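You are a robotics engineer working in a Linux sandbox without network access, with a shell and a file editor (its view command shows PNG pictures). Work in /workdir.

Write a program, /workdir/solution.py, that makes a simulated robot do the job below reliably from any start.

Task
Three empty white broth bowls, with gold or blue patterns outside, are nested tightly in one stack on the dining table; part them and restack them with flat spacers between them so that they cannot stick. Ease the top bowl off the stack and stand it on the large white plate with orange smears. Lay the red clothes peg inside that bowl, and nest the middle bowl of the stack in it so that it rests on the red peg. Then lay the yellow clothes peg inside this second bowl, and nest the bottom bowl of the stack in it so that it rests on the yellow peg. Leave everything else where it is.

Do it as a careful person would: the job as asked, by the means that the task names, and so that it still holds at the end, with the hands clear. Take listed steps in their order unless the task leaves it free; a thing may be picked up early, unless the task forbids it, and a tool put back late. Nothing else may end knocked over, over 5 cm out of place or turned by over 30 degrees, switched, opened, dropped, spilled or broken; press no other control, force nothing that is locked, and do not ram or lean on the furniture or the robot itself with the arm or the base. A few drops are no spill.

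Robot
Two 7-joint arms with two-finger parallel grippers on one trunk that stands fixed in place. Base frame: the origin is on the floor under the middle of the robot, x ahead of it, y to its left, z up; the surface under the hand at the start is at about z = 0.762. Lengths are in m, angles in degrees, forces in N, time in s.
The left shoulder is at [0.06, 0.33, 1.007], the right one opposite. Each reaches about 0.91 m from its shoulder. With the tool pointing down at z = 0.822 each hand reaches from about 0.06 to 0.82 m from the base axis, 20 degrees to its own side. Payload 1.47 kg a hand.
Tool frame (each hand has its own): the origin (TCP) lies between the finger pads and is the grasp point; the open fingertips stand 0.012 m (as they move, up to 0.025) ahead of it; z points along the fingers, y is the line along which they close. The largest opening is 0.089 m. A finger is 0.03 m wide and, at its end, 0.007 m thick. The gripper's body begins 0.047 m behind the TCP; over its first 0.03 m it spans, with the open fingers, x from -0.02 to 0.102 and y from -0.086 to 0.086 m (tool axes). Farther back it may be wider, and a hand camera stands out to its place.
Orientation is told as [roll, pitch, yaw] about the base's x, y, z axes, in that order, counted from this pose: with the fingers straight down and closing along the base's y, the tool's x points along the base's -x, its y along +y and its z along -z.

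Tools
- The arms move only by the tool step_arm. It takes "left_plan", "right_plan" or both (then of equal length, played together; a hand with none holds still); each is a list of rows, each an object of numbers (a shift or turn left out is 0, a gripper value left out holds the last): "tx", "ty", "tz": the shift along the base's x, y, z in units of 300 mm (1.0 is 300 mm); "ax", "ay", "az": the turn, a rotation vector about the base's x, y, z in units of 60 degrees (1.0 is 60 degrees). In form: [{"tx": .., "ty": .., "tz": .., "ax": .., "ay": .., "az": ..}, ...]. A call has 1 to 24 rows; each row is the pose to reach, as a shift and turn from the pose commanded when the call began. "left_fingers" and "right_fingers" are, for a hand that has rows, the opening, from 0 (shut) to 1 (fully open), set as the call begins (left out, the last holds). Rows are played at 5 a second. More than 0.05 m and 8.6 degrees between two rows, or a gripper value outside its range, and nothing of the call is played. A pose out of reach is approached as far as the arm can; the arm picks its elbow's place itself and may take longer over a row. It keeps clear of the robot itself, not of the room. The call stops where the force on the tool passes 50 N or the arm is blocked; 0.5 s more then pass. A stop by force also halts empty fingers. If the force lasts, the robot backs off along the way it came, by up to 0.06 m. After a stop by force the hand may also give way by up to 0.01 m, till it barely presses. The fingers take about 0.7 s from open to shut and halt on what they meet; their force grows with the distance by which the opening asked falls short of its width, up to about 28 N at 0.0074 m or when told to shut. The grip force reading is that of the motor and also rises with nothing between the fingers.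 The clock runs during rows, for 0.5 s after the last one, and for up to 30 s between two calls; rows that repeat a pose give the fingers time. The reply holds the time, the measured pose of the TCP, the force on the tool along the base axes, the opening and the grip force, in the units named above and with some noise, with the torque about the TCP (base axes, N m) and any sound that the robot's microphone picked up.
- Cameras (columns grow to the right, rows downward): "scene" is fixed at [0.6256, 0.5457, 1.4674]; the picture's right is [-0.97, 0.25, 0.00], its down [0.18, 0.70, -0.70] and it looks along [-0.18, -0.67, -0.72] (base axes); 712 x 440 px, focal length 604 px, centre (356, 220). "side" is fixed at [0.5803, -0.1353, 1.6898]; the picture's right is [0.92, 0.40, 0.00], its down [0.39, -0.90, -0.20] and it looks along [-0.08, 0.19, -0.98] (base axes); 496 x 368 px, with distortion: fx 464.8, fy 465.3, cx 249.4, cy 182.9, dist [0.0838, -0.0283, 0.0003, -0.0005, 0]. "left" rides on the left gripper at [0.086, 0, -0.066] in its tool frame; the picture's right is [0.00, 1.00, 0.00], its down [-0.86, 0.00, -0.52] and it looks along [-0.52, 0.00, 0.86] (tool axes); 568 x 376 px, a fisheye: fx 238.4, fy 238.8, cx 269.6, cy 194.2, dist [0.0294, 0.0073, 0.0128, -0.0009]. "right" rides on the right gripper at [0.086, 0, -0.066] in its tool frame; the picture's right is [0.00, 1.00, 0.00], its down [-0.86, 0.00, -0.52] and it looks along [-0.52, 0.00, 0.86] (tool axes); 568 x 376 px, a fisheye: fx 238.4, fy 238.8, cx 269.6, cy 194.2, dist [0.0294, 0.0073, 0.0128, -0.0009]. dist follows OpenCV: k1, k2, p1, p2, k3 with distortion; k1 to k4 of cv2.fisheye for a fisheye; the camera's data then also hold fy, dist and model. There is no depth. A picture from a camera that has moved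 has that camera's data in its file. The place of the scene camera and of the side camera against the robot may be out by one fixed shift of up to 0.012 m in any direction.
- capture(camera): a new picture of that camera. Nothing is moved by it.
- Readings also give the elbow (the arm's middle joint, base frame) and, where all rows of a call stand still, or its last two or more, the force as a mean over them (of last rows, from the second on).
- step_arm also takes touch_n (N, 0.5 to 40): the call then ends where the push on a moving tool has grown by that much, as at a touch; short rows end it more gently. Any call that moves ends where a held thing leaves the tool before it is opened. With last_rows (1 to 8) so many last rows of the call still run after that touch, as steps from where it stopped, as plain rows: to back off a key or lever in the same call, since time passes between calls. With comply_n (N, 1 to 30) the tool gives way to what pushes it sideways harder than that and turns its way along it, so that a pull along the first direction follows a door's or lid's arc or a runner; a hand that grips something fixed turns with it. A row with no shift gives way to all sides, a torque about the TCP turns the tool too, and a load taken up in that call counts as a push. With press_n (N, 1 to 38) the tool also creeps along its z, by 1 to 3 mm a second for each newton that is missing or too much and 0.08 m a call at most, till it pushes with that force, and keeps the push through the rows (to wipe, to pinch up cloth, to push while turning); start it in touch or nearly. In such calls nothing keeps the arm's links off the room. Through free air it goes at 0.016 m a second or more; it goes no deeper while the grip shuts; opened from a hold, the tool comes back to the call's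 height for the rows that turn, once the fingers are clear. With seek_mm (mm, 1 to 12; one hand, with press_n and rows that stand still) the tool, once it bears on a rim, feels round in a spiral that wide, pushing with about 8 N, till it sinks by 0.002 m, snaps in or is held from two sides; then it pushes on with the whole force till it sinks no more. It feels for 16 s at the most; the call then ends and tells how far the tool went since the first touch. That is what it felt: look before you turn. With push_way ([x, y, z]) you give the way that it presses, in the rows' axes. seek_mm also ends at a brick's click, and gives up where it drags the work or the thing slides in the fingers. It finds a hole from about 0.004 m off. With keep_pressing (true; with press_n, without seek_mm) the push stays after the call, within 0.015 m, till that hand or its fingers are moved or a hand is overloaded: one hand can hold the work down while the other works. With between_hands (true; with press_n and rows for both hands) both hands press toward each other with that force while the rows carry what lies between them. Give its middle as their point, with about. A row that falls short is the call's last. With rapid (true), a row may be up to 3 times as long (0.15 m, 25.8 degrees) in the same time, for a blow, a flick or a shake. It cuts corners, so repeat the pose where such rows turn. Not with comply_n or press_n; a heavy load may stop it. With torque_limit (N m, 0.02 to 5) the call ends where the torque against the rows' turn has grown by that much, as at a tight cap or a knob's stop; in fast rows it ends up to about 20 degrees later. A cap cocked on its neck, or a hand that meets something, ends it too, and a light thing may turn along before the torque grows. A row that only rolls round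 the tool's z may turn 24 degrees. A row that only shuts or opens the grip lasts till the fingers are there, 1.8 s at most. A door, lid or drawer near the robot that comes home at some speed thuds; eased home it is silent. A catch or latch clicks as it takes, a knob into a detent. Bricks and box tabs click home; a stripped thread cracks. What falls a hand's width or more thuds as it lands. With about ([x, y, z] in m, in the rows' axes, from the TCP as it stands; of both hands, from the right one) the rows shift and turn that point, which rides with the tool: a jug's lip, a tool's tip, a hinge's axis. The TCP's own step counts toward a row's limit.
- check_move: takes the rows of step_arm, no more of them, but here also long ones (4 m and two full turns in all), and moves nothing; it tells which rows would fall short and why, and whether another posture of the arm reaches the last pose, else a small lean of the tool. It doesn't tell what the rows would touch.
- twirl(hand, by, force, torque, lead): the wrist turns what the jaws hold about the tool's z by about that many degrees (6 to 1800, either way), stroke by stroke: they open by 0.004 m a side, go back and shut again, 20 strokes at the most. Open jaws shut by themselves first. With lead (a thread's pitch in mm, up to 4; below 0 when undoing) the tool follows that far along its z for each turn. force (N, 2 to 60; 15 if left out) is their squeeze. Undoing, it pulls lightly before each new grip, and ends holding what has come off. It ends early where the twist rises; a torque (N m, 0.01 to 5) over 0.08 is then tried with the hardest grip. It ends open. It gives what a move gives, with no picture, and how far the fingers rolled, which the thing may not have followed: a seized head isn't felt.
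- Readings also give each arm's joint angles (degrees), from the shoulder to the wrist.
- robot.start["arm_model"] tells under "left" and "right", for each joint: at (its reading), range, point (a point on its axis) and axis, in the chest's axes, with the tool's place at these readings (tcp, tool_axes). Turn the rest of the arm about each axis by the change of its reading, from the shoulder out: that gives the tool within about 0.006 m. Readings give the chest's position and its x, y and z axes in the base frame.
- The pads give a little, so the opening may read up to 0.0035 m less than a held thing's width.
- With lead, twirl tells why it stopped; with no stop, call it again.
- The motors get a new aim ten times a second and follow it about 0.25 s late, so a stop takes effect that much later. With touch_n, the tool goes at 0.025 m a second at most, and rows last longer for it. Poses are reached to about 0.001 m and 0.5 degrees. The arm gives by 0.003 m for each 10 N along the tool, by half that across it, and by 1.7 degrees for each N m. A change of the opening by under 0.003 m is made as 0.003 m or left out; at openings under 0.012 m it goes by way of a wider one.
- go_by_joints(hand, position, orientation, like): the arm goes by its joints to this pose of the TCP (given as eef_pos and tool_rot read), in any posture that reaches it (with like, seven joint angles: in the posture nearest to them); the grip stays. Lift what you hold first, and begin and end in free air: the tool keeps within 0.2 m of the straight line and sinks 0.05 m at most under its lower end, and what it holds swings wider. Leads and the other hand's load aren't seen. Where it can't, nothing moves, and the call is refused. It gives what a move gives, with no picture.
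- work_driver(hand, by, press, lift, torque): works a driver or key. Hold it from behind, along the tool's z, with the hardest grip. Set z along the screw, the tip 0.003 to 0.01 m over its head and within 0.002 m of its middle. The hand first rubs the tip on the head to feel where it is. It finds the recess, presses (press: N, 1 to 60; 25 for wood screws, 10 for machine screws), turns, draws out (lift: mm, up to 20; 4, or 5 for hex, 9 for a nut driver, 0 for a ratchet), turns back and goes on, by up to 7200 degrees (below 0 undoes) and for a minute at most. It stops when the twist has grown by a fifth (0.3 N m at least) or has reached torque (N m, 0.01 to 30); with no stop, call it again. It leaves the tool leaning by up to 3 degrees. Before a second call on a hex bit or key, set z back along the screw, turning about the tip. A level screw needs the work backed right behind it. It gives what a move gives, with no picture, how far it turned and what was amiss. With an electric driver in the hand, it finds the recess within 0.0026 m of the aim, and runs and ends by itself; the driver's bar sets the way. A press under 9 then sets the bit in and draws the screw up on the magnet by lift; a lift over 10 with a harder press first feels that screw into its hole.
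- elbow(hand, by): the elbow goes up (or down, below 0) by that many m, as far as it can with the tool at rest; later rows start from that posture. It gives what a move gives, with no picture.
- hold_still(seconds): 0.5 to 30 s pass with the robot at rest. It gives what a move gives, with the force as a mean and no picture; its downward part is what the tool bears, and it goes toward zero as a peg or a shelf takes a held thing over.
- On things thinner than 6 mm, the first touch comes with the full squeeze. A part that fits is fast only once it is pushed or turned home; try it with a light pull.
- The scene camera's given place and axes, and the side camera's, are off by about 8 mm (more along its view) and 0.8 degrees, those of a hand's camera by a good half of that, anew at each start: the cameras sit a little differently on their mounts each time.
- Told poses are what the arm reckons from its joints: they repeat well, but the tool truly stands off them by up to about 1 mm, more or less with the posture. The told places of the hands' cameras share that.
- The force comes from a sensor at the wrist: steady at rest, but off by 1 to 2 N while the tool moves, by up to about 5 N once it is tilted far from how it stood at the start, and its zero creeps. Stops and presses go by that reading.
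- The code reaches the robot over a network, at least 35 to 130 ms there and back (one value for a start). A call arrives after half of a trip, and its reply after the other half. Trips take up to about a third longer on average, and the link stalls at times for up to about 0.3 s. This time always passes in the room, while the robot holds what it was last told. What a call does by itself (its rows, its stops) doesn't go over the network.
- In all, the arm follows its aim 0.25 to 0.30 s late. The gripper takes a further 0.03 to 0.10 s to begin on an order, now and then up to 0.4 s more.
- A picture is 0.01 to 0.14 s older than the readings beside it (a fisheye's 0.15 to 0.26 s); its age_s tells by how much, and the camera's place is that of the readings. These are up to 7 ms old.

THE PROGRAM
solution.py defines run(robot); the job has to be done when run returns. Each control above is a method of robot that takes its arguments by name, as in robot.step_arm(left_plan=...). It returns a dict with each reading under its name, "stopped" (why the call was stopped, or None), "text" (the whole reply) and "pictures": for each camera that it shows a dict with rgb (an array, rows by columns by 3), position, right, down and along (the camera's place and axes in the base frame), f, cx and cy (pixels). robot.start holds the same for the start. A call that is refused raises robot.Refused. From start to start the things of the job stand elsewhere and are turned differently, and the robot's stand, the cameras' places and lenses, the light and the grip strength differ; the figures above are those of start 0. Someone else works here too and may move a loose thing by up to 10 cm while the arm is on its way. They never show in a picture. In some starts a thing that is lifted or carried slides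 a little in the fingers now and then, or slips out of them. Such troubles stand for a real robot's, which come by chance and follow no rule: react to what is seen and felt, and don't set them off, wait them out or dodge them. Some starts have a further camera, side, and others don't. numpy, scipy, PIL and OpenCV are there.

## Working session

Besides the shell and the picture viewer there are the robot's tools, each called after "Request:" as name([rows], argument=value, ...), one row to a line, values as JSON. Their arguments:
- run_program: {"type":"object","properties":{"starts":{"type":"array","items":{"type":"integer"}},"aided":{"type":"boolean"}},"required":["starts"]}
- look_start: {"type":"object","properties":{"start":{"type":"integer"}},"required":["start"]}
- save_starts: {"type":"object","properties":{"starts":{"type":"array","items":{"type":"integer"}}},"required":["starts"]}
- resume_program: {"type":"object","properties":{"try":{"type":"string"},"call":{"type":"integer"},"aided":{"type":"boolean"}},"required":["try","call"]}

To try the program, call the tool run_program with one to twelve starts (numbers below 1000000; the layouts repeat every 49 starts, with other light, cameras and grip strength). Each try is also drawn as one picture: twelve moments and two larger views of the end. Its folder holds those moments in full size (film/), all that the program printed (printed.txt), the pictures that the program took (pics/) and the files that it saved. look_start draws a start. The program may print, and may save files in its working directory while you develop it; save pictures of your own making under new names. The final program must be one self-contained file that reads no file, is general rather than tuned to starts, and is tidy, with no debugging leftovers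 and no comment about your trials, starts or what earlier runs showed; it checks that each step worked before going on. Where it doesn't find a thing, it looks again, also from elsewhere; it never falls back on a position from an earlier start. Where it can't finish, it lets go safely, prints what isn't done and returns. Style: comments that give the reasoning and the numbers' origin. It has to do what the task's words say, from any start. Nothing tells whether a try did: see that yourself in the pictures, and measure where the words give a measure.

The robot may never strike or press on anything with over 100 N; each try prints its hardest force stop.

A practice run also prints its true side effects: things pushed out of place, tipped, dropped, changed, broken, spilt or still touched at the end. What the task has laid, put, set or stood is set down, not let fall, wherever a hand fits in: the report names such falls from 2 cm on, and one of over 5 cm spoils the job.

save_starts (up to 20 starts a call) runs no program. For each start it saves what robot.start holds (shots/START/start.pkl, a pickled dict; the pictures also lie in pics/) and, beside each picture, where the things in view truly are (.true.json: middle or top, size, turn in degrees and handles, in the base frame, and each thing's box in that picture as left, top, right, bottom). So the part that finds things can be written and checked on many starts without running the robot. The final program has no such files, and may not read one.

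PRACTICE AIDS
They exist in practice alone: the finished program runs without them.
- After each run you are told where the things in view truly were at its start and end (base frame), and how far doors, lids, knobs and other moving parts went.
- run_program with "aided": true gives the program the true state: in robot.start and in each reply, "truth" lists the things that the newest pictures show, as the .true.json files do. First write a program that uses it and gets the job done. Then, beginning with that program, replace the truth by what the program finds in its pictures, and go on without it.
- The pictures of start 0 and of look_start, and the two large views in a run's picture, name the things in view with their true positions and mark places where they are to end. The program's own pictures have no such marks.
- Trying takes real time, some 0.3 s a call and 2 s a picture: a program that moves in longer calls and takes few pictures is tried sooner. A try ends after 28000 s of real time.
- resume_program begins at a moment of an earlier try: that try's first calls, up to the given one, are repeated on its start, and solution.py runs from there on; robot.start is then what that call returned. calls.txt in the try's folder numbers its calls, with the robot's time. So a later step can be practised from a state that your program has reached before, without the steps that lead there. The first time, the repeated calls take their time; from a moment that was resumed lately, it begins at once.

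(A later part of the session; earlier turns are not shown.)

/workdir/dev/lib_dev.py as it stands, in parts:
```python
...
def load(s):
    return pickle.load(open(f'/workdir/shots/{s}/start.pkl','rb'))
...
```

```bash
cd /workdir; f(){ sed -E 's/ T=\[[^]]*\]//; s/stopped in row ([0-9]+) \((left|right) hand\): /S\1 /; s/L\[.*//' | cut -c1-250; }; echo 47; tail -9 runs/008_start47/log.txt | f; echo 13; tail -9 runs/008_start13/log.txt | f; echo 48;  tail -11 runs/008_start48/log.txt | f; echo 33; tail -12 runs/008_start33/log.txt | head -6| f; grep -c MOVED runs/008*/log.txt; for s in runs/008*; do echo $s $(grep ^grip $s/log.txt | grep -o "w=[0-9.]* g=[0-9.]*"); done; grep -h "\['" runs/008*/log.txt | grep -o "\['.*'\]" | sort | uniq -c
```

```text
47
down     5 r p=[0.3903,-0.2021,0.8733] F=[-0.4,0.2,0.6] w=0.0269 g=0.1   | B[390,-120,821]t0 B[390,-120,810]t0 B[390,-120,798]t0 P[688,172,766]y-87t0 P[280,10,766]y-90t0 
grip     7 r p=[0.39,-0.2023,0.8724] F=[-1.0,0.1,0.4] w=0.0077 g=24.8   | B[390,-120,821]t0 B[390,-120,810]t0 B[390,-120,798]t0 P[688,172,766]y-87t0 P[280,10,766]y-90t0 
lift     9 r p=[0.3904,-0.2026,0.8926] F=[-1.0,-1.8,-0.2] w=0.0077 g=24.8   | B[390,-126,825]t9 B[390,-119,810]t1 B[390,-119,799]t0 P[688,172,766]y-87t0 P[280,10,766]y-90t0 
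lift     10 r p=[0.39,-0.202,0.9366] F=[-0.1,0.4,0.4] w=0.0 g=20.2 S4 the held thing left the tool; the commanded pose is now the measured one  | B[390,-119,821]t1 B[390,-119,810]t0 B[390,-119,798]t0 P[688,172,766]y-87t0 P[280,10,766]y-90t0 
carry    13 r p=[0.4105,0.0223,0.9515] F=[-0.1,0.3,0.4] w=0.0 g=20.7   | B[390,-119,821]t1 B[390,-119,810]t0 B[390,-119,798]t0 P[688,172,766]y-87t0 P[280,10,766]y-90t0 
carry    17 r p=[0.4304,0.2462,0.9531] F=[-0.1,0.3,0.6] w=0.0 g=19.9   | B[390,-119,821]t1 B[390,-119,810]t0 B[390,-119,798]t0 P[688,172,766]y-87t0 P[280,10,766]y-90t0 
carry    19 r p=[0.4394,0.278,0.9499] F=[-3.2,-21.1,-2.2] w=0.0 g=20.8  ['right hand out of reach,approached as far as the arm can: row 3 (row 3: the arm would meet the other arm; short by 0.016 m and 0.0 degrees)'] | B[390,-119,821]t1 B[390,-119,810
lost
         21 l p=[0.4221,0.3406,1.052] F=[3.0,21.0,2.5] w=0.0861 g=0.1   | B[390,-119,821]t1 B[390,-119,810]t0 B[390,-119,798]t0 P[688,172,766]y-87t0 P[280,10,766]y-90t0 
13
down     100 r p=[0.541,-0.199,0.8433] F=[-0.1,0.2,-0.4] w=0.0262 g=0.0   | B[560,105,802]t0 B[559,103,825]t2 B[540,-119,798]t0 P[561,105,784]y65t2 P[559,102,806]y-90t2 
grip     102 r p=[0.5409,-0.1991,0.8431] F=[-0.5,0.2,-0.4] w=0.0076 g=27.4   | B[560,105,802]t0 B[559,103,825]t2 B[541,-119,799]t1 P[561,105,784]y65t2 P[559,102,806]y-90t2 
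lift     104 r p=[0.5412,-0.1993,0.8636] F=[0.2,0.4,-3.1] w=0.0076 g=27.6   | B[560,105,802]t0 B[559,103,825]t2 B[541,-119,820]t1 P[561,105,784]y65t2 P[559,102,806]y-90t2 
lift     106 r p=[0.5412,-0.1995,0.9336] F=[-0.4,0.3,-0.1] w=0.0 g=20.3 S6 the held thing left the tool; the commanded pose is now the measured one  | B[560,105,802]t0 B[559,103,825]t2 B[532,-170,811]t34 P[561,105,784]y65t2 P[559,102,806]y-90t2 
carry    109 r p=[0.5689,0.0729,0.9521] F=[0.3,0.3,-0.3] w=0.0 g=21.1   | B[560,105,802]t0 B[559,103,825]t2 B[538,-195,798]t0 P[561,105,784]y65t2 P[559,102,806]y-90t2 
carry    110 r p=[0.5721,0.1317,0.9521] F=[-0.1,0.3,-0.9] w=0.0 g=20.3  ['right hand out of reach,approached as far as the arm can: row 4 (row 4: joint 1 at its end (1 is at the shoulder); short by 0.021 m and 0.0 degrees)'] | B[560,105,802]t0 B[559,
carry    111 r p=[0.5718,0.1318,0.9519] F=[0.0,0.3,-0.1] w=0.0 g=20.6  ['right hand out of reach,approached as far as the arm can: row 1 (row 1: joint 1 at its end (1 is at the shoulder); short by 0.02 m and 0.0 degrees)'] | B[560,105,802]t0 B[559,10
lost
         114 l p=[0.4504,0.3797,1.0001] F=[0.0,-0.3,0.0] w=0.0247 g=0.1   | B[560,105,802]t0 B[559,103,825]t2 B[538,-195,798]t0 P[561,105,784]y65t2 P[559,102,806]y-90t2 
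48
above    98 r p=[0.5899,-0.2205,0.9003] F=[0.1,-0.8,-0.5] w=0.0264 g=0.0   | B[601,112,802]t0 B[602,102,826]t9 B[590,-120,798]t0 P[603,108,784]y-104t10 P[602,102,807]y-90t7 
down     100 r p=[0.5901,-0.1989,0.8432] F=[0.3,-0.8,-0.3] w=0.0264 g=0.0   | B[601,112,802]t0 B[602,102,826]t9 B[590,-120,798]t0 P[603,108,784]y-104t10 P[602,102,807]y-90t7 
grip     102 r p=[0.5899,-0.1992,0.8424] F=[0.1,-0.6,-0.3] w=0.0079 g=19.9   | B[601,112,802]t0 B[602,102,826]t9 B[590,-119,799]t0 P[603,108,784]y-104t10 P[602,102,807]y-90t7 
lift     105 r p=[0.5901,-0.1994,0.8632] F=[0.2,-0.7,-3.2] w=0.0079 g=19.8   | B[601,112,802]t0 B[602,102,826]t9 B[590,-119,820]t1 P[603,108,784]y-104t10 P[602,102,807]y-90t7 
lift     107 r p=[0.5893,-0.1989,0.9452] F=[0.1,-1.1,-3.0] w=0.0079 g=19.4   | B[601,112,802]t0 B[602,102,826]t9 B[589,-118,902]t1 P[603,108,784]y-104t10 P[602,102,807]y-90t7 
carry    110 r p=[0.6037,0.0194,0.9517] F=[0.1,-3.9,-1.5] w=0.0076 g=19.8   | B[598,184,812]t23 B[603,203,830]t15 B[604,100,910]t2 P[601,177,794]y-90t18 P[603,202,811]y-72t14 
lower    112 r p=[0.6045,0.0194,0.9061] F=[-0.1,-6.0,4.2] w=0.0084 g=20.3   | B[595,210,802]t0 B[599,223,827]t13 B[604,102,871]t7 P[599,212,783]y-87t10 P[598,231,810]y-69t13 
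touch    113 r p=[0.6041,0.0209,0.9049] F=[0.2,-2.5,2.4] w=0.0084 g=19.8 S4 the force on the tool changed by as much as was asked; the commanded pose now l  | B[595,213,802]t0 B[598,225,827]t12 B[604,104,871]t7 P[599,215,783]y-86t11 P[598,233,809]y-6
open     115 r p=[0.6047,0.0208,0.905] F=[0.3,-1.4,-1.0] w=0.0268 g=0.3   | B[595,213,802]t0 B[598,224,826]t11 B[604,100,868]t12 P[599,215,783]y-85t10 P[597,231,808]y-70t10 
away     116 r p=[0.6025,0.0042,0.9489] F=[-0.2,-0.5,-0.5] w=0.0264 g=0.2   | B[595,212,802]t0 B[598,222,825]t9 B[600,61,809]t24 P[599,214,783]y-85t9 P[597,228,807]y-69t9 
park     118 r p=[0.4995,-0.25,0.9803] F=[-0.3,-0.8,-0.1] w=0.0264 g=0.1   | B[595,212,802]t0 B[598,222,825]t9 B[600,61,809]t24 P[599,214,783]y-85t9 P[597,228,807]y-69t9 
33
park     27 r p=[0.5,-0.2499,0.9803] F=[-0.1,0.3,-0.2] w=0.0262 g=0.0   | B[610,156,802]t0 B[590,-73,810]t0 B[590,-73,798]t0 P[609,289,766]y83t0 P[480,60,766]y-90t0 
above    31 l p=[0.6086,0.2891,0.9198] F=[-0.6,-0.1,-0.3] w=0.0889 g=0.1   | B[610,156,802]t0 B[590,-73,810]t0 B[590,-73,798]t0 P[609,289,766]y83t0 P[480,60,766]y-90t0 
down     33 l p=[0.6047,0.2895,0.7979] F=[-1.0,0.2,1.5] w=0.0357 g=0.4   | B[610,156,802]t0 B[590,-73,810]t0 B[590,-73,798]t0 P[609,289,766]y83t0 P[480,60,766]y-90t0 
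touch    34 l p=[0.6044,0.2897,0.7976] F=[-0.8,0.5,0.2] w=0.0357 g=0.0 S3 the force on the tool changed by as much as was asked; the commanded pose now li  | B[610,156,802]t0 B[590,-73,810]t0 B[590,-73,798]t0 P[609,289,766]y83t0 P[480,60,766]y-90t0 
         35 l p=[0.6048,0.2895,0.7987] F=[-0.7,-0.2,-0.4] w=0.0357 g=0.0   | B[610,156,802]t0 B[590,-73,810]t0 B[590,-73,798]t0 P[609,289,766]y83t0 P[480,60,766]y-90t0 
grip     37 l p=[0.6048,0.2894,0.7988] F=[-0.4,-0.4,-0.2] w=0.0 g=22.4   | B[610,156,802]t0 B[590,-73,810]t0 B[590,-73,798]t0 P[609,289,766]y83t0 P[480,60,766]y-90t0 
runs/008_start111/log.txt:0
runs/008_start13/log.txt:0
runs/008_start131/log.txt:0
runs/008_start33/log.txt:0
runs/008_start47/log.txt:0
runs/008_start48/log.txt:0
runs/008_start49/log.txt:0
runs/008_start62/log.txt:0
runs/008_start82/log.txt:0
runs/008_start96/log.txt:0
runs/008_start97/log.txt:0
runs/008_start98/log.txt:0
runs/008_start111 w=0.008 g=20.1 w=0.0141 g=19.6 w=0.008 g=19.9 w=0.0141 g=20.0 w=0.0076 g=20.5
runs/008_start13 w=0.008 g=27.8 w=0.0141 g=28.1 w=0.008 g=28.0 w=0.0141 g=27.9 w=0.0076 g=27.4
runs/008_start131 w=0.0075 g=28.0 w=0.0 g=22.5
runs/008_start33 w=0.0077 g=28.3 w=0.0 g=22.4
runs/008_start47 w=0.0077 g=24.8
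runs/008_start48 w=0.0076 g=19.7 w=0.0139 g=19.8 w=0.0076 g=20.1 w=0.0139 g=19.2 w=0.0079 g=19.9
runs/008_start49 w=0.0076 g=27.9 w=0.014 g=27.6 w=0.0076 g=28.1 w=0.014 g=27.9 w=0.0076 g=28.1
runs/008_start62 w=0.0077 g=28.1 w=0.0141 g=27.6 w=0.0077 g=27.8 w=0.0141 g=28.4 w=0.0077 g=28.2
runs/008_start82 w=0.0076 g=24.7 w=0.0 g=20.1
runs/008_start96 w=0.0076 g=28.0 w=0.014 g=27.5 w=0.0076 g=27.9 w=0.014 g=27.8 w=0.0076 g=27.7
runs/008_start97 w=0.0076 g=27.9 w=0.0141 g=27.6 w=0.0076 g=27.7 w=0.0141 g=27.6 w=0.0076 g=27.4
runs/008_start98 w=0.0081 g=27.7 w=0.0139 g=28.4 w=0.0077 g=28.1 w=0.0139 g=28.3 w=0.0077 g=27.7
      1 ['right hand out of reach,approached as far as the arm can: row 1 (row 1: joint 1 at its end (1 is at the shoulder); short by 0.02 m and 0.0 degrees)']
      1 ['right hand out of reach,approached as far as the arm can: row 3 (row 3: the arm would meet the other arm; short by 0.016 m and 0.0 degrees)']
      1 ['right hand out of reach,approached as far as the arm can: row 4 (row 4: joint 1 at its end (1 is at the shoulder); short by 0.021 m and 0.0 degrees)']
```

```bash
cd /workdir; ls; ls dev runs; cat dev/base.py; cat dev/cam.py; cat dev/kin.py; cat dev/lib_dev.py
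```

```text
dev
pics
runs
shots
solution.py
start0
dev:
base.py
cam.py
e1.py
e2.py
e3.py
e4.py
kin.py
lib_dev.py
reach.py
v3.py

runs:
004_start0
005_start0
006_start19
007_start0
008_start111
008_start13
008_start131
008_start33
008_start47
008_start48
008_start49
008_start62
008_start82
008_start96
008_start97
008_start98
import numpy as np, cv2, pickle, time
from scipy.spatial.transform import Rotation as Rot
R0=np.diag([-1.,1.,-1.])
def rpy2R(r): return Rot.from_euler('xyz',r,degrees=True).as_matrix()@R0
def R2rpy(R): return Rot.from_matrix(R@R0).as_euler('xyz',degrees=True)
class Bot:
    def __init__(s,robot):
        s.r=robot; s.last=robot.start; s.n=0; s.log=[]
    def pose(s,h):
        return np.array(s.last[h+'_eef_pos'],float), rpy2R(s.last[h+'_tool_rot'])
    def rows(s,h,p,R,n,hold=0):
        p0,Rc=s.pose(h)
        d=np.zeros(3) if p is None else np.asarray(p)-p0
        w=np.zeros(3) if R is None else Rot.from_matrix(R@Rc.T).as_rotvec(degrees=True)
        out=[]
        for k in list(range(1,n+1))+[n]*hold:
            a=k/n
            out.append(dict(zip(('tx','ty','tz','ax','ay','az'),map(float,np.r_[a*d/0.3,a*w/60]))))
        return out
    def need(s,h,p,R,step,astep=8):
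        p0,Rc=s.pose(h)
        d=0 if p is None else np.linalg.norm(np.asarray(p)-p0)
        w=0 if R is None else np.degrees(Rot.from_matrix(R@Rc.T).magnitude())
        return max(1,int(np.ceil(max(d/step,w/astep))))
    def move(s,h,p=None,R=None,step=0.04,astep=8,fingers=None,hold=0,tag='',**kw):
        n=min(24-hold,s.need(h,p,R,step,astep))
        a={h+'_plan':s.rows(h,p,R,n,hold)}
        if fingers is not None: a[h+'_fingers']=float(fingers)
        s.last=s.r.step_arm(**a,**kw)
        s.show(h,tag); return s.last
    def move2(s,goals,step=0.04,astep=8,fingers=None,hold=0,tag='',**kw):
        n=min(24-hold,max(s.need(h,p,R,step,astep) for h,(p,R) in goals.items()))
        a={h+'_plan':s.rows(h,p,R,n,hold) for h,(p,R) in goals.items()}
        if fingers is not None:
            for h in goals: a[h+'_fingers']=float(fingers)
        s.last=s.r.step_arm(**a,**kw)
        for h in goals: s.show(h,tag)
        return s.last
    def joints(s,h,p,R,like=None,tag=''):
        kw={} if like is None else dict(like=list(map(float,like)))
        s.last=s.r.go_by_joints(hand=h,position=list(map(float,p)),orientation=list(map(float,R2rpy(R))),**kw)
        s.show(h,tag)
    def still(s,h,t=0.5,tag=''):
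        s.last=s.r.hold_still(seconds=t); s.show(h,tag); return s.last
    def show(s,h,tag=''):
        L=s.last
        print(f"{tag:10s} t={L['t']:.1f} {h[0]} p={L[h+'_eef_pos']} r={L[h+'_tool_rot']} F={L[h+'_wrist_force']} T={L[h+'_wrist_torque']} w={L[h+'_width']} g={L[h+'_grasp_force']} stop={L['stopped']} pics={list(L.get('pictures',{}))}", [l for l in L['text'].split('\n') if 'sound' in l.lower()])
    def cap(s,c,tag=''):
        o=s.r.capture(camera=c)
        s.n+=1
        with open(f'cap_{s.n:02d}_{c}_{tag}.pkl','wb') as f: pickle.dump(o,f)
        if 'truth' in o: s.truth=o['truth']
        return o
    def tr(s,o=None,names=('broth bowl','clothes peg','plate')):
        o=o or s.last
        T=o.get('truth',[])
        if isinstance(T,dict): T=T.get('things',T)
        for t in T:
            if t['name'] in names: print('      ',t['name'],t['centre'],t['yaw'],t['tilt'],t['foot_top_z'])
import numpy as np, cv2
def project(c,P):
    P=np.asarray(P,float); d=P-c['position']
    x,y,z=d@c['right'],d@c['down'],d@c['along']
    fy=c.get('fy',c['f']); m=c.get('model')
    if m=='fisheye':
        r=np.hypot(x,y); th=np.arctan2(r,z); k=c['dist']; t2=th*th
        s=th*(1+t2*(k[0]+t2*(k[1]+t2*(k[2]+t2*k[3]))))/np.maximum(r,1e-9)
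        u,v=x*s,y*s
    else:
        u,v=x/z,y/z
        if m:
            k1,k2,p1,p2,k3=c['dist']; r2=u*u+v*v; s=1+r2*(k1+r2*(k2+r2*k3))
            u,v=u*s+2*p1*u*v+p2*(r2+2*u*u), v*s+p1*(r2+2*v*v)+2*p2*u*v
    return np.stack([c['cx']+c['f']*u,c['cy']+fy*v],-1)
def ortho(c,o,e1,e2,w,h,res):
    a,b=np.meshgrid(np.arange(w)*res,np.arange(h)*res)
    P=np.asarray(o)+a[...,None]*np.asarray(e1)+b[...,None]*np.asarray(e2)
    uv=project(c,P).astype(np.float32)
    return cv2.remap(c['rgb'],uv[...,0],uv[...,1],cv2.INTER_CUBIC)
import numpy as np
from scipy.spatial.transform import Rotation as Rot
class Arm:
    def __init__(s,start,h):
        m=start['arm_model'][h]
        C=np.array(start['chest axes']).T; o=np.array(start['chest position'])
        s.at=np.radians(m['at']); s.rng=np.radians(m['range'])
        s.pt=np.array(m['point'])@C.T+o; s.ax=np.array(m['axis'])@C.T
        s.ax/=np.linalg.norm(s.ax,axis=1)[:,None]
        s.tcp=C@np.array(m['tcp'])+o
        u,_,vt=np.linalg.svd(C@np.array(m['tool_axes']).T); s.R=u@vt
    def fk(s,q):
        q=np.atleast_2d(q); n=len(q)
        R=np.broadcast_to(np.eye(3),(n,3,3)); t=np.zeros((n,3)); P=[];A=[]
        for j in range(7):
            P.append(R@s.pt[j]+t); A.append(R@s.ax[j])
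            Rj=Rot.from_rotvec(np.outer(q[:,j]-s.at[j],s.ax[j])).as_matrix()
            R2=R@Rj; t=P[-1]-R2@s.pt[j]; R=R2
        return R@s.tcp+t, R@s.R, np.stack(P,1), np.stack(A,1)
    def ik(s,p,R,q0,it=60,margin=np.radians(3)):
        p=np.atleast_2d(p); n=len(p); R=np.broadcast_to(R,(n,3,3)); q=np.array(np.broadcast_to(q0,(n,7)))
        for i in range(it):
            pp,RR,P,A=s.fk(q)
            e=np.c_[p-pp,0.3*Rot.from_matrix(R@RR.transpose(0,2,1)).as_rotvec()]
            J=np.concatenate([np.cross(A,pp[:,None]-P),0.3*A],2).transpose(0,2,1)
            nn=np.linalg.norm(e,axis=1); e=e*np.minimum(1,0.1/np.maximum(nn,1e-9))[:,None]
            dq=(J.transpose(0,2,1)@np.linalg.solve(J@J.transpose(0,2,1)+(1e-4+0.05*np.minimum(nn,0.1))[:,None,None]*np.eye(6),e[...,None]))[...,0]
            q=np.clip(q+dq,s.rng[:,0]+margin,s.rng[:,1]-margin)
        return q,nn
import json,pickle,numpy as np,glob,os
def load(s):
    return pickle.load(open(f'/workdir/shots/{s}/start.pkl','rb'))
def truth(s):
    out=[]
    for f in sorted(glob.glob(f'/workdir/shots/{s}/pics/*.true.json')):
        for t in json.load(open(f))['things']:
            if not any(o['name']==t['name'] and o['centre']==t['centre'] for o in out): out.append(t)
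    return out
```

```bash
cd /workdir; cat dev/e4.py; cat dev/reach.py; cat shots/0/pics/*scene*.true.json | head -80; ls shots/0/pics
```

```text
def LOG(x):
    open('log.txt','a').write(x+'\n')
def things(b,name):
    T=b.last['truth']
    return [t for t in T if t['name']==name]
def brief(b):
    s=' '.join(f"B{np.round(np.array(t['centre'])*1000).astype(int).tolist()}t{t['tilt']}" for t in things(b,'broth bowl'))
    s+=' '+' '.join(f"P{np.round(np.array(t['centre'])*1000).astype(int).tolist()}y{t['yaw']:.0f}t{t['tilt']}" for t in things(b,'clothes peg'))
    s+=' '+' '.join(f"L{np.round(np.array(t['centre'])*1000).astype(int).tolist()}" for t in things(b,'plate'))
    return s.replace(', ',',')
def show(s,h,tag=''):
    L=s.last
    snd=[l for l in L['text'].split('\n') if not any(k in l for k in ('t: ','left_','right_','chest','joints allow','stopped in'))]
    LOG(f"{tag:8s} {L['t']:.0f} {h[0]} p={L[h+'_eef_pos']} F={L[h+'_wrist_force']} T={L[h+'_wrist_torque']} w={L[h+'_width']} g={L[h+'_grasp_force']} {(L['stopped'] or '')[:110]} {snd or ''} | {brief(s)}".replace(', ',','))
Bot.show=show
def bowl(b,i,depth):
    h='right'; R=rpy2R([20,0,0]); z=R[:,2]
    def rim():
        t=things(b,'broth bowl')[i]; return np.array(t['centre'])+[0,-0.0765,0.0365]
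    for k in range(3):
        r=rim(); b.move(h,r-z*0.07,R,fingers=0.3,tag='above')
        if np.linalg.norm(rim()-r)>0.002: continue
        b.move(h,r+z*(depth-0.025),R,step=0.01,tag='down')
        if np.linalg.norm(rim()-r)<0.003: break
        b.move(h,r-z*0.09,R,tag='MOVED')
    b.move(h,fingers=0,hold=3,tag='grip')
    p=b.pose(h)[0]
    b.move(h,p+[0,0,0.02],R,step=0.004,hold=2,tag='lift')
    b.move(h,[p[0],p[1],0.945],R,step=0.015,tag='lift')
    for k in range(3):
        tgt=np.array(things(b,'plate')[0]['centre'] if i==0 else things(b,'broth bowl')[i-1]['centre'])
        off=b.pose(h)[0]-things(b,'broth bowl')[i]['centre']
        b.move(h,[tgt[0]+off[0],tgt[1]+off[1],0.952],R,step=0.02,tag='carry')
        if np.linalg.norm((tgt-things(b,'broth bowl')[i]['centre'])[:2])<0.003: break
    if b.last[h+'_width']<0.002: raise RuntimeError('lost')
    p=b.pose(h)[0]; zt=0.769+0.0365+0.0205*i+off[2]
    b.move(h,[p[0],p[1],zt+0.012],R,step=0.012,tag='lower')
    b.move(h,[p[0],p[1],zt-0.015],R,step=0.002,touch_n=3,tag='touch')
    b.move(h,fingers=0.3,hold=3,tag='open')
    b.move(h,b.pose(h)[0]-z*0.05,R,step=0.015,tag='away')
    b.move(h,[0.5,-0.25,0.98],R,tag='park')
def peg(b,i):
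    h='left'
    for k in range(3):
        t=things(b,'clothes peg')[i]; c=np.array(t['centre']); yaw=(t['yaw']+90+90)%180-90
        R=Rot.from_euler('z',yaw,degrees=True).as_matrix()@rpy2R([0,-12 if i==0 else 0,0]); 
        R=R@Rot.from_euler('z',180,degrees=True).as_matrix()
        z=R[:,2]
        b.joints(h,[c[0],c[1],0.92],R,tag='above')
        if np.linalg.norm(c-things(b,'clothes peg')[i]['centre'])>0.002: continue
        tip=np.array([c[0],c[1],0.762])
        b.move(h,tip-0.024*z+[0,0,0.012],R,fingers=0.4,step=0.02,tag='down')
        if np.linalg.norm(c-things(b,'clothes peg')[i]['centre'])<0.002: break
        b.move(h,[c[0],c[1],0.92],R,tag='MOVED')
    b.move(h,tip-0.024*z+[0,0,-0.004],R,step=0.002,touch_n=2,tag='touch')
    b.move(h,b.pose(h)[0]+[0,0,0.0015],R)
    b.move(h,fingers=0,hold=3,tag='grip')
    p=b.pose(h)[0]
    b.move(h,[p[0],p[1],0.92],R,step=0.02,tag='lift')
    for k in range(3):
        tgt=np.array(things(b,'broth bowl')[i]['centre']); off=b.pose(h)[0]-things(b,'clothes peg')[i]['centre']
        b.move(h,[tgt[0]+off[0],tgt[1]+off[1],0.92],R,step=0.03,tag='carry')
        if np.linalg.norm((tgt-things(b,'clothes peg')[i]['centre'])[:2])<0.003: break
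    if b.last[h+'_width']<0.002: raise RuntimeError('lost')
    p=b.pose(h)[0]; zt=tgt[2]-0.0365+0.016+off[2]
    b.move(h,[p[0],p[1],zt+0.012],R,step=0.015,tag='lower')
    b.move(h,[p[0],p[1],zt-0.015],R,step=0.002,touch_n=1.5,tag='touch')
    b.move(h,fingers=0.28,hold=3,tag='open')
    b.move(h,[p[0],p[1],0.94],R,step=0.02,tag='away')
    b.move(h,[0.45,0.38,1.0],R,tag='park')
def run(robot):
    b=Bot(robot)
    b.move('left',[0.42,0.33,1.05],R0)
    try:
        bowl(b,0,0.009); peg(b,0); bowl(b,1,0.009); peg(b,1); bowl(b,2,0.016)
    except RuntimeError as e: LOG(str(e)); print(e); b.still('left',2)
import sys; sys.path.insert(0,'dev')
from kin import *; from lib_dev import *
from base import *; from cam import *
np.set_printoptions(precision=3,suppress=True)
def boxpts(x,y,s,step=0.008):
    g=[np.linspace(a,b,max(2,int(np.ceil((b-a)/step))+1)) for a,b in (x,y,s)]
    P=np.stack(np.meshgrid(*g,indexing='ij'),-1)
    m=np.ones(P.shape[:3],bool); m[1:-1,1:-1,1:-1]=False
    return P[m]*[1,1,-1]
def hand_sdf(Q,w,box=True):
    # Q tool coords (...,3); signed distance to the boxes
    x,y,s=Q[...,0],np.abs(Q[...,1]),-Q[...,2]
    def B(x0,x1,y0,y1,s0,s1,rad=0,xx=x):
        d=np.stack([np.maximum(x0+rad-xx,xx-x1+rad),np.maximum(y0+rad-y,y-y1+rad),np.maximum(s0+rad-s,s-s1+rad)],-1)
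        return np.linalg.norm(np.maximum(d,0),axis=-1)+np.minimum(d.max(-1),0)-rad
    hx=np.interp(s,[0.047,0.15],[0.023,0.0375])
    ds=[B(-hx,hx,-1,0.05,0.047,0.152,0.012), B(-.016,.016,w/2,w/2+0.016,-0.025,0.035), B(-.008,.008,-1,0.055+0.35*w,0.03,0.085),
        B(0.07,0.11,-1,0.016,0.05,0.105), B(0.03,0.08,-1,0.006,0.09,0.135)]
    if box: ds.append(B(-0.055,-0.03,-1,0.018,0.085,0.123))
    return np.min(ds,0)
def seg(Q,a,b):
    ab=b-a; t=np.clip(np.einsum('nmk,nk->nm',Q-a[:,None],ab)/np.einsum('nk,nk->n',ab,ab)[:,None],0,1)
    return np.linalg.norm(Q-a[:,None]-t[...,None]*ab[:,None],axis=-1)
def mugpts(s):
    T=truth(s); pl=[t for t in T if t['name']=='plate'][0]
    rot=Rot.from_euler('z',pl['yaw']+90,degrees=True).as_matrix()[:2,:2]
    c=np.array(pl['centre'][:2])+rot@[0.1396,0.1212]; e=rot@[np.cos(np.radians(-80)),np.sin(np.radians(-80))]
    a=np.linspace(0,2*np.pi,24,endpoint=False)
    P=[np.c_[c[0]+r*np.cos(a),c[1]+r*np.sin(a),a*0+z] for r,z in ((0.042,0.867),(0.04,0.84),(0.038,0.81),(0.02,0.867))]
    P.append([[*(c+e*r),z] for r,z in ((0.05,0.857),(0.06,0.857),(0.07,0.855),(0.08,0.847),(0.081,0.83),(0.079,0.81))])
    return np.vstack(P)
if __name__=='__main__':
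  for s in map(int,sys.argv[1:]):
    st=load(s); arm=Arm(st,'left'); T=truth(s); pg=[t for t in T if t['name']=='clothes peg']
    red=max(pg,key=lambda t:t['centre'][0]+t['centre'][1]); c=np.array(red['centre'][:2]); d=c-[0.06,0.33]; head=np.degrees(np.arctan2(d[1],d[0]))
    ax=np.array([np.cos(np.radians(red['yaw']+90)),np.sin(np.radians(red['yaw']+90))]); M=mugpts(s)
    G=np.stack(np.meshgrid([-0.028,0,0.028],np.arange(-60,61,6),np.arange(10,62,4),np.arange(-180,180,20),indexing='ij'),-1).reshape(-1,4)
    R=Rot.from_euler('ZYZ',np.c_[head+G[:,1],-G[:,2],G[:,3]+180],degrees=True).as_matrix()@R0
    tip=np.c_[c+G[:,:1]*ax,np.full(len(G),0.766)]
    cor=np.array([[sx*0.015,sy*0.007,0.025] for sx in(-1,1) for sy in (-1,1)])
    W=np.einsum('nij,kj->nki',R,cor); low=W[np.arange(len(G)),W[...,2].argmin(1)]
    p=tip-low
    F=p-0.247*R[:,:,2]; v=F-arm.pt[0]; al=np.einsum('nk,nk->n',v,R[:,:,2]); pe=np.sqrt((v*v).sum(1)-al**2)
    ok=np.hypot(al,pe-0.076)<0.649
    G,R,p=G[ok],R[ok],p[ok]
    Q=np.einsum('nmk,nkj->nmj',M[None]-p[:,None],R)
    cl=hand_sdf(Q,0.0).min(1); cl2=hand_sdf(Q,0.0,False).min(1)
    ok=cl2>-0.03; G,R,p,cl,cl2=G[ok],R[ok],p[ok],cl[ok],cl2[ok]
    q0=np.radians(np.c_[-np.full(len(G),head),np.tile([70,0,150,0,40],(len(G),1)),G[:,3]*0])
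    best=None
    for sg in (1,-1):
        q0[:,6]=np.radians(np.clip(sg*G[:,3],-170,170))
        q,e=arm.ik(p,R,q0,it=100); 
        if best is None: best=(q,e)
        else: m=e<best[1]; best[0][m]=q[m]; best[1][m]=e[m]
    q,e=best
    _,_,P,A=arm.fk(q); Mb=np.broadcast_to(M,(len(G),)+M.shape)
    z=R[:,:,2]
    ca=np.min([seg(Mb,p-0.15*z,p-0.26*z)-0.038,seg(Mb,p-0.19*z,P[:,4])-0.04,seg(Mb,P[:,4],P[:,4]+A[:,4]*0.25)-0.045],0).min(1)
    for nm,c_ in (('box',cl),('nobox',cl2)):
        tot=np.where(e<0.001,np.minimum(c_,ca),-1); i=tot.argmax()
        print(s,nm,'D %.3f clear %.3f hand %.3f arm %.3f'%(np.linalg.norm(d),tot[i],c_[i],ca[i]),G[i],np.round(np.degrees(q[i])))
{"time_s": 0.0, "things": [{"name": "broth bowl", "centre": [0.54, -0.12, 0.821], "size": [0.16, 0.152, 0.073], "yaw": -90.0, "tilt": 0, "foot_top_z": [0.784, 0.857], "box": [237, 152, 346, 230]}, {"name": "plate", "centre": [0.56, 0.105, 0.771], "size": [0.2, 0.19, 0.019], "yaw": -90.0, "tilt": 0, "foot_top_z": [0.762, 0.781], "box": [237, 286, 390, 418]}, {"name": "clothes peg", "centre": [0.742, 0.092, 0.766], "size": [0.014, 0.072, 0.009], "yaw": -92.0, "tilt": 0, "foot_top_z": [0.762, 0.771], "box": [144, 363, 203, 387]}, {"name": "broth bowl", "centre": [0.54, -0.12, 0.81], "size": [0.16, 0.152, 0.073], "yaw": -90.0, "tilt": 0, "foot_top_z": [0.773, 0.846], "box": [238, 189, 346, 236]}, {"name": "clothes peg", "centre": [0.43, 0.01, 0.766], "size": [0.014, 0.072, 0.009], "yaw": -90.0, "tilt": 0, "foot_top_z": [0.762, 0.771], "box": [361, 267, 411, 287]}, {"name": "broth bowl", "centre": [0.54, -0.12, 0.798], "size": [0.16, 0.152, 0.073], "yaw": -90.0, "tilt": 0, "foot_top_z": [0.762, 0.835], "box": [239, 194, 346, 248]}, {"name": "remote power button", "centre": [0.536, -0.28, 0.781], "handles":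 [[0.536, -0.28, 0.783]], "moves": "slides", "axis": [0.0, 0.0, -1.0], "now": -0.0, "shut_open": [0.0, 0.002]}, {"name": "remote channel button", "centre": [0.555, -0.316, 0.781], "handles": [[0.555, -0.316, 0.783]], "moves": "slides", "axis": [0.0, 0.0, -1.0], "now": -0.0, "shut_open": [0.0, 0.002], "box": [261, 144, 270, 150]}, {"name": "remote number one button", "centre": [0.57, -0.348, 0.781], "handles": [[0.57, -0.348, 0.783]], "moves": "slides", "axis": [0.0, 0.0, -1.0], "now": -0.0, "shut_open": [0.0, 0.002], "box": [251, 134, 258, 140]}, {"name": "remote control", "centre": [0.565, -0.335, 0.77], "size": [0.044, 0.17, 0.017], "yaw": 28.0, "tilt": 0, "foot_top_z": [0.762, 0.779], "box": [223, 119, 286, 161]}, {"name": "remote number two button", "centre": [0.58, -0.367, 0.781], "handles": [[0.58, -0.367, 0.783]], "moves": "slides", "axis": [0.0, 0.0, -1.0], "now": -0.0, "shut_open": [0.0, 0.002], "box": [244, 129, 251, 135]}, {"name": "remote number three button", "centre": [0.589, -0.386, 0.781], "handles": [[0.589, -0.386, 0.783]], "moves": "slides", "axis": [0.0, 0.0, -1.0], "now": -0.0, "shut_open": [0.0, 0.002], "box": [237, 124, 244, 130]}, {"name": "saucer", "centre": [0.685, -0.035, 0.771], "size": [0.15, 0.143, 0.019], "yaw": -90.0, "tilt": 0, "foot_top_z": [0.762, 0.781], "box": [154, 245, 260, 328]}, {"name": "teaspoon", "centre": [0.73, -0.119, 0.765], "size": [0.028, 0.133, 0.007], "yaw": -20.0, "tilt": 0, "foot_top_z": [0.762, 0.769], "box": [153, 222, 189, 283]}, {"name": "mug", "centre": [0.703, 0.207, 0.815], "size": [0.123, 0.084, 0.105], "yaw": -80.0, "tilt": 0, "foot_top_z": [0.762, 0.867], "handles": [[0.713, 0.153, 0.822]], "box": [160, 378, 246, 440]}]}000_left.json
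000_left.png
000_left.true.json
000_right.json
000_right.png
000_right.true.json
000_scene.json
000_scene.png
000_scene.true.json
000_side.json
000_side.png
000_side.true.json
```

```bash
cd /workdir; python -c "
import cv2,numpy as np
ims=[cv2.imread(f'shots/0/pics/000_{c}.png') for c in ('scene','side','left','right')]
W=712+568;H=440+376
o=np.zeros((H,W,3),np.uint8)
o[:440,:712]=ims[0];o[:368,712:712+496]=ims[1];o[440:,:568]=ims[2];o[440:,568:1136]=ims[3]
cv2.imwrite('/tmp/a.png',o)"; cat shots/0/pics/000_left.json; cat shots/0/pics/000_scene.json; ls runs/004_start0 runs/005_start0 runs/006_start19
```

```text
{"position": [0.2831, 0.1284, 1.1637], "right": [-0.0003, 1.0, -0.0001], "down": [0.8552, 0.0004, 0.5183], "along": [0.5183, 0.0001, -0.8552], "f": 238.4, "cx": 269.6, "cy": 194.2, "fy": 238.8, "dist": [0.0294, 0.0073, 0.0128, -0.0009], "model": "fisheye", "age_s": 0.214}{"position": [0.6256, 0.5457, 1.4674], "right": [-0.9671, 0.2546, 0.0], "down": [0.183, 0.6952, -0.6951], "along": [-0.177, -0.6722, -0.7189], "f": 604.4, "cx": 356.0, "cy": 220.0, "age_s": 0.09}runs/004_start0:
calls.txt
cap_01_right_.pkl
cap_02_left_.pkl
cap_03_left_.pkl
cap_04_left_.pkl
cap_05_left_.pkl
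cap_06_right_.pkl
cap_07_scene_.pkl
film
film.png
pics
printed.txt
solution.py

runs/005_start0:
calls.txt
cap_01_right_.pkl
cap_02_right_.pkl
cap_03_right_.pkl
cap_04_left_.pkl
cap_05_scene_.pkl
film
film.png
pics
printed.txt
solution.py

runs/006_start19:
calls.txt
film
film.png
hand_0_0.3.pkl
hand_180_0.3.pkl
hand_90_0.3.pkl
hand_90_1.0.pkl
pics
printed.txt
solution.py
```

View /tmp/a.png

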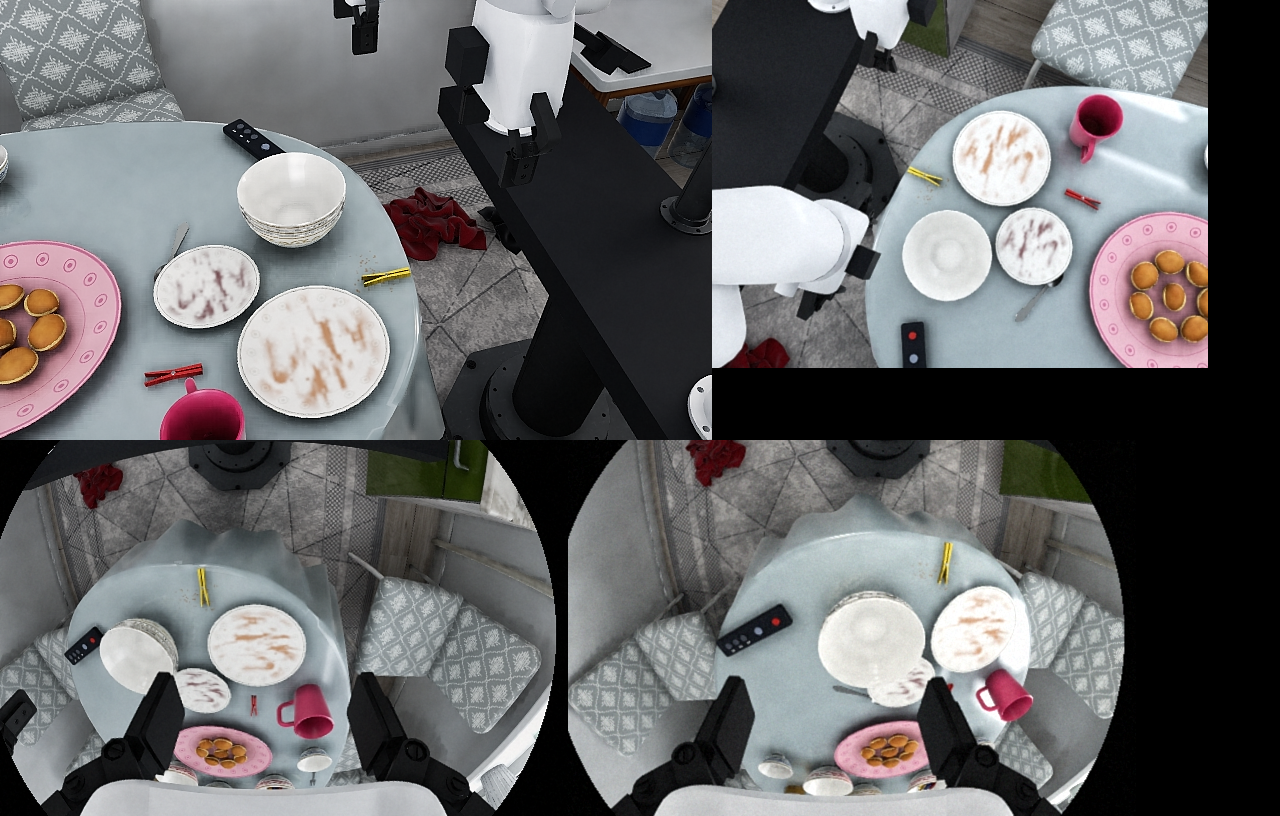

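```bash
cd /workdir; cat > /tmp/v.py <<'E'
import sys; sys.path.insert(0,'dev')
from lib_dev import *; import cv2
out=[]
for s,h in ((0,'right'),(5,'left'),(17,'right')):
    c=load(s)['pictures'][h]; im=c['rgb']; print(im.shape,c['f'],c['cx'],c['cy'],c['dist'])
    g=(255*(im/255.)**0.5).astype(np.uint8)
    H,W=im.shape[:2]
    g=g[int(H*0.55):]
    out.append(cv2.resize(g,(1400,int(g.shape[0]*1400/W)),interpolation=cv2.INTER_CUBIC))
cv2.imwrite('/tmp/a.png',np.vstack(out)[...,::-1])
for s in range(0,49,4):
    for h in ('left','right'):
        c=load(s)['pictures'][h]; print(s,h,c['rgb'].shape,c['f'],c['cx'],c['cy'],c.get('model'),load(s)[h+'_width'])
E
python /tmp/v.py
```

```text
(376, 568, 3) 238.4 269.6 194.2 [ 0.0294  0.0073  0.0128 -0.0009]
(376, 568, 3) 238.4 269.6 194.2 [ 0.0294  0.0073  0.0128 -0.0009]
(376, 568, 3) 238.4 269.6 194.2 [ 0.0294  0.0073  0.0128 -0.0009]
0 left (376, 568, 3) 238.4 269.6 194.2 fisheye 0.0888
0 right (376, 568, 3) 238.4 269.6 194.2 fisheye 0.0888
4 left (376, 568, 3) 238.4 269.6 194.2 fisheye 0.0887
4 right (376, 568, 3) 238.4 269.6 194.2 fisheye 0.0887
8 left (376, 568, 3) 238.4 269.6 194.2 fisheye 0.0888
8 right (376, 568, 3) 238.4 269.6 194.2 fisheye 0.0888
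12 left (376, 568, 3) 238.4 269.6 194.2 fisheye 0.0888
12 right (376, 568, 3) 238.4 269.6 194.2 fisheye 0.0888
16 left (376, 568, 3) 238.4 269.6 194.2 fisheye 0.0889
16 right (376, 568, 3) 238.4 269.6 194.2 fisheye 0.0889
20 left (376, 568, 3) 238.4 269.6 194.2 fisheye 0.0889
20 right (376, 568, 3) 238.4 269.6 194.2 fisheye 0.0889
24 left (376, 568, 3) 238.4 269.6 194.2 fisheye 0.0887
24 right (376, 568, 3) 238.4 269.6 194.2 fisheye 0.0887
28 left (376, 568, 3) 238.4 269.6 194.2 fisheye 0.0887
28 right (376, 568, 3) 238.4 269.6 194.2 fisheye 0.0887
32 left (376, 568, 3) 238.4 269.6 194.2 fisheye 0.0888
32 right (376, 568, 3) 238.4 269.6 194.2 fisheye 0.0888
36 left (376, 568, 3) 238.4 269.6 194.2 fisheye 0.0888
36 right (376, 568, 3) 238.4 269.6 194.2 fisheye 0.0888
40 left (376, 568, 3) 238.4 269.6 194.2 fisheye 0.0888
40 right (376, 568, 3) 238.4 269.6 194.2 fisheye 0.0888
44 left (376, 568, 3) 238.4 269.6 194.2 fisheye 0.0889
44 right (376, 568, 3) 238.4 269.6 194.2 fisheye 0.0889
48 left (376, 568, 3) 238.4 269.6 194.2 fisheye 0.0888
48 right (376, 568, 3) 238.4 269.6 194.2 fisheye 0.0888
```

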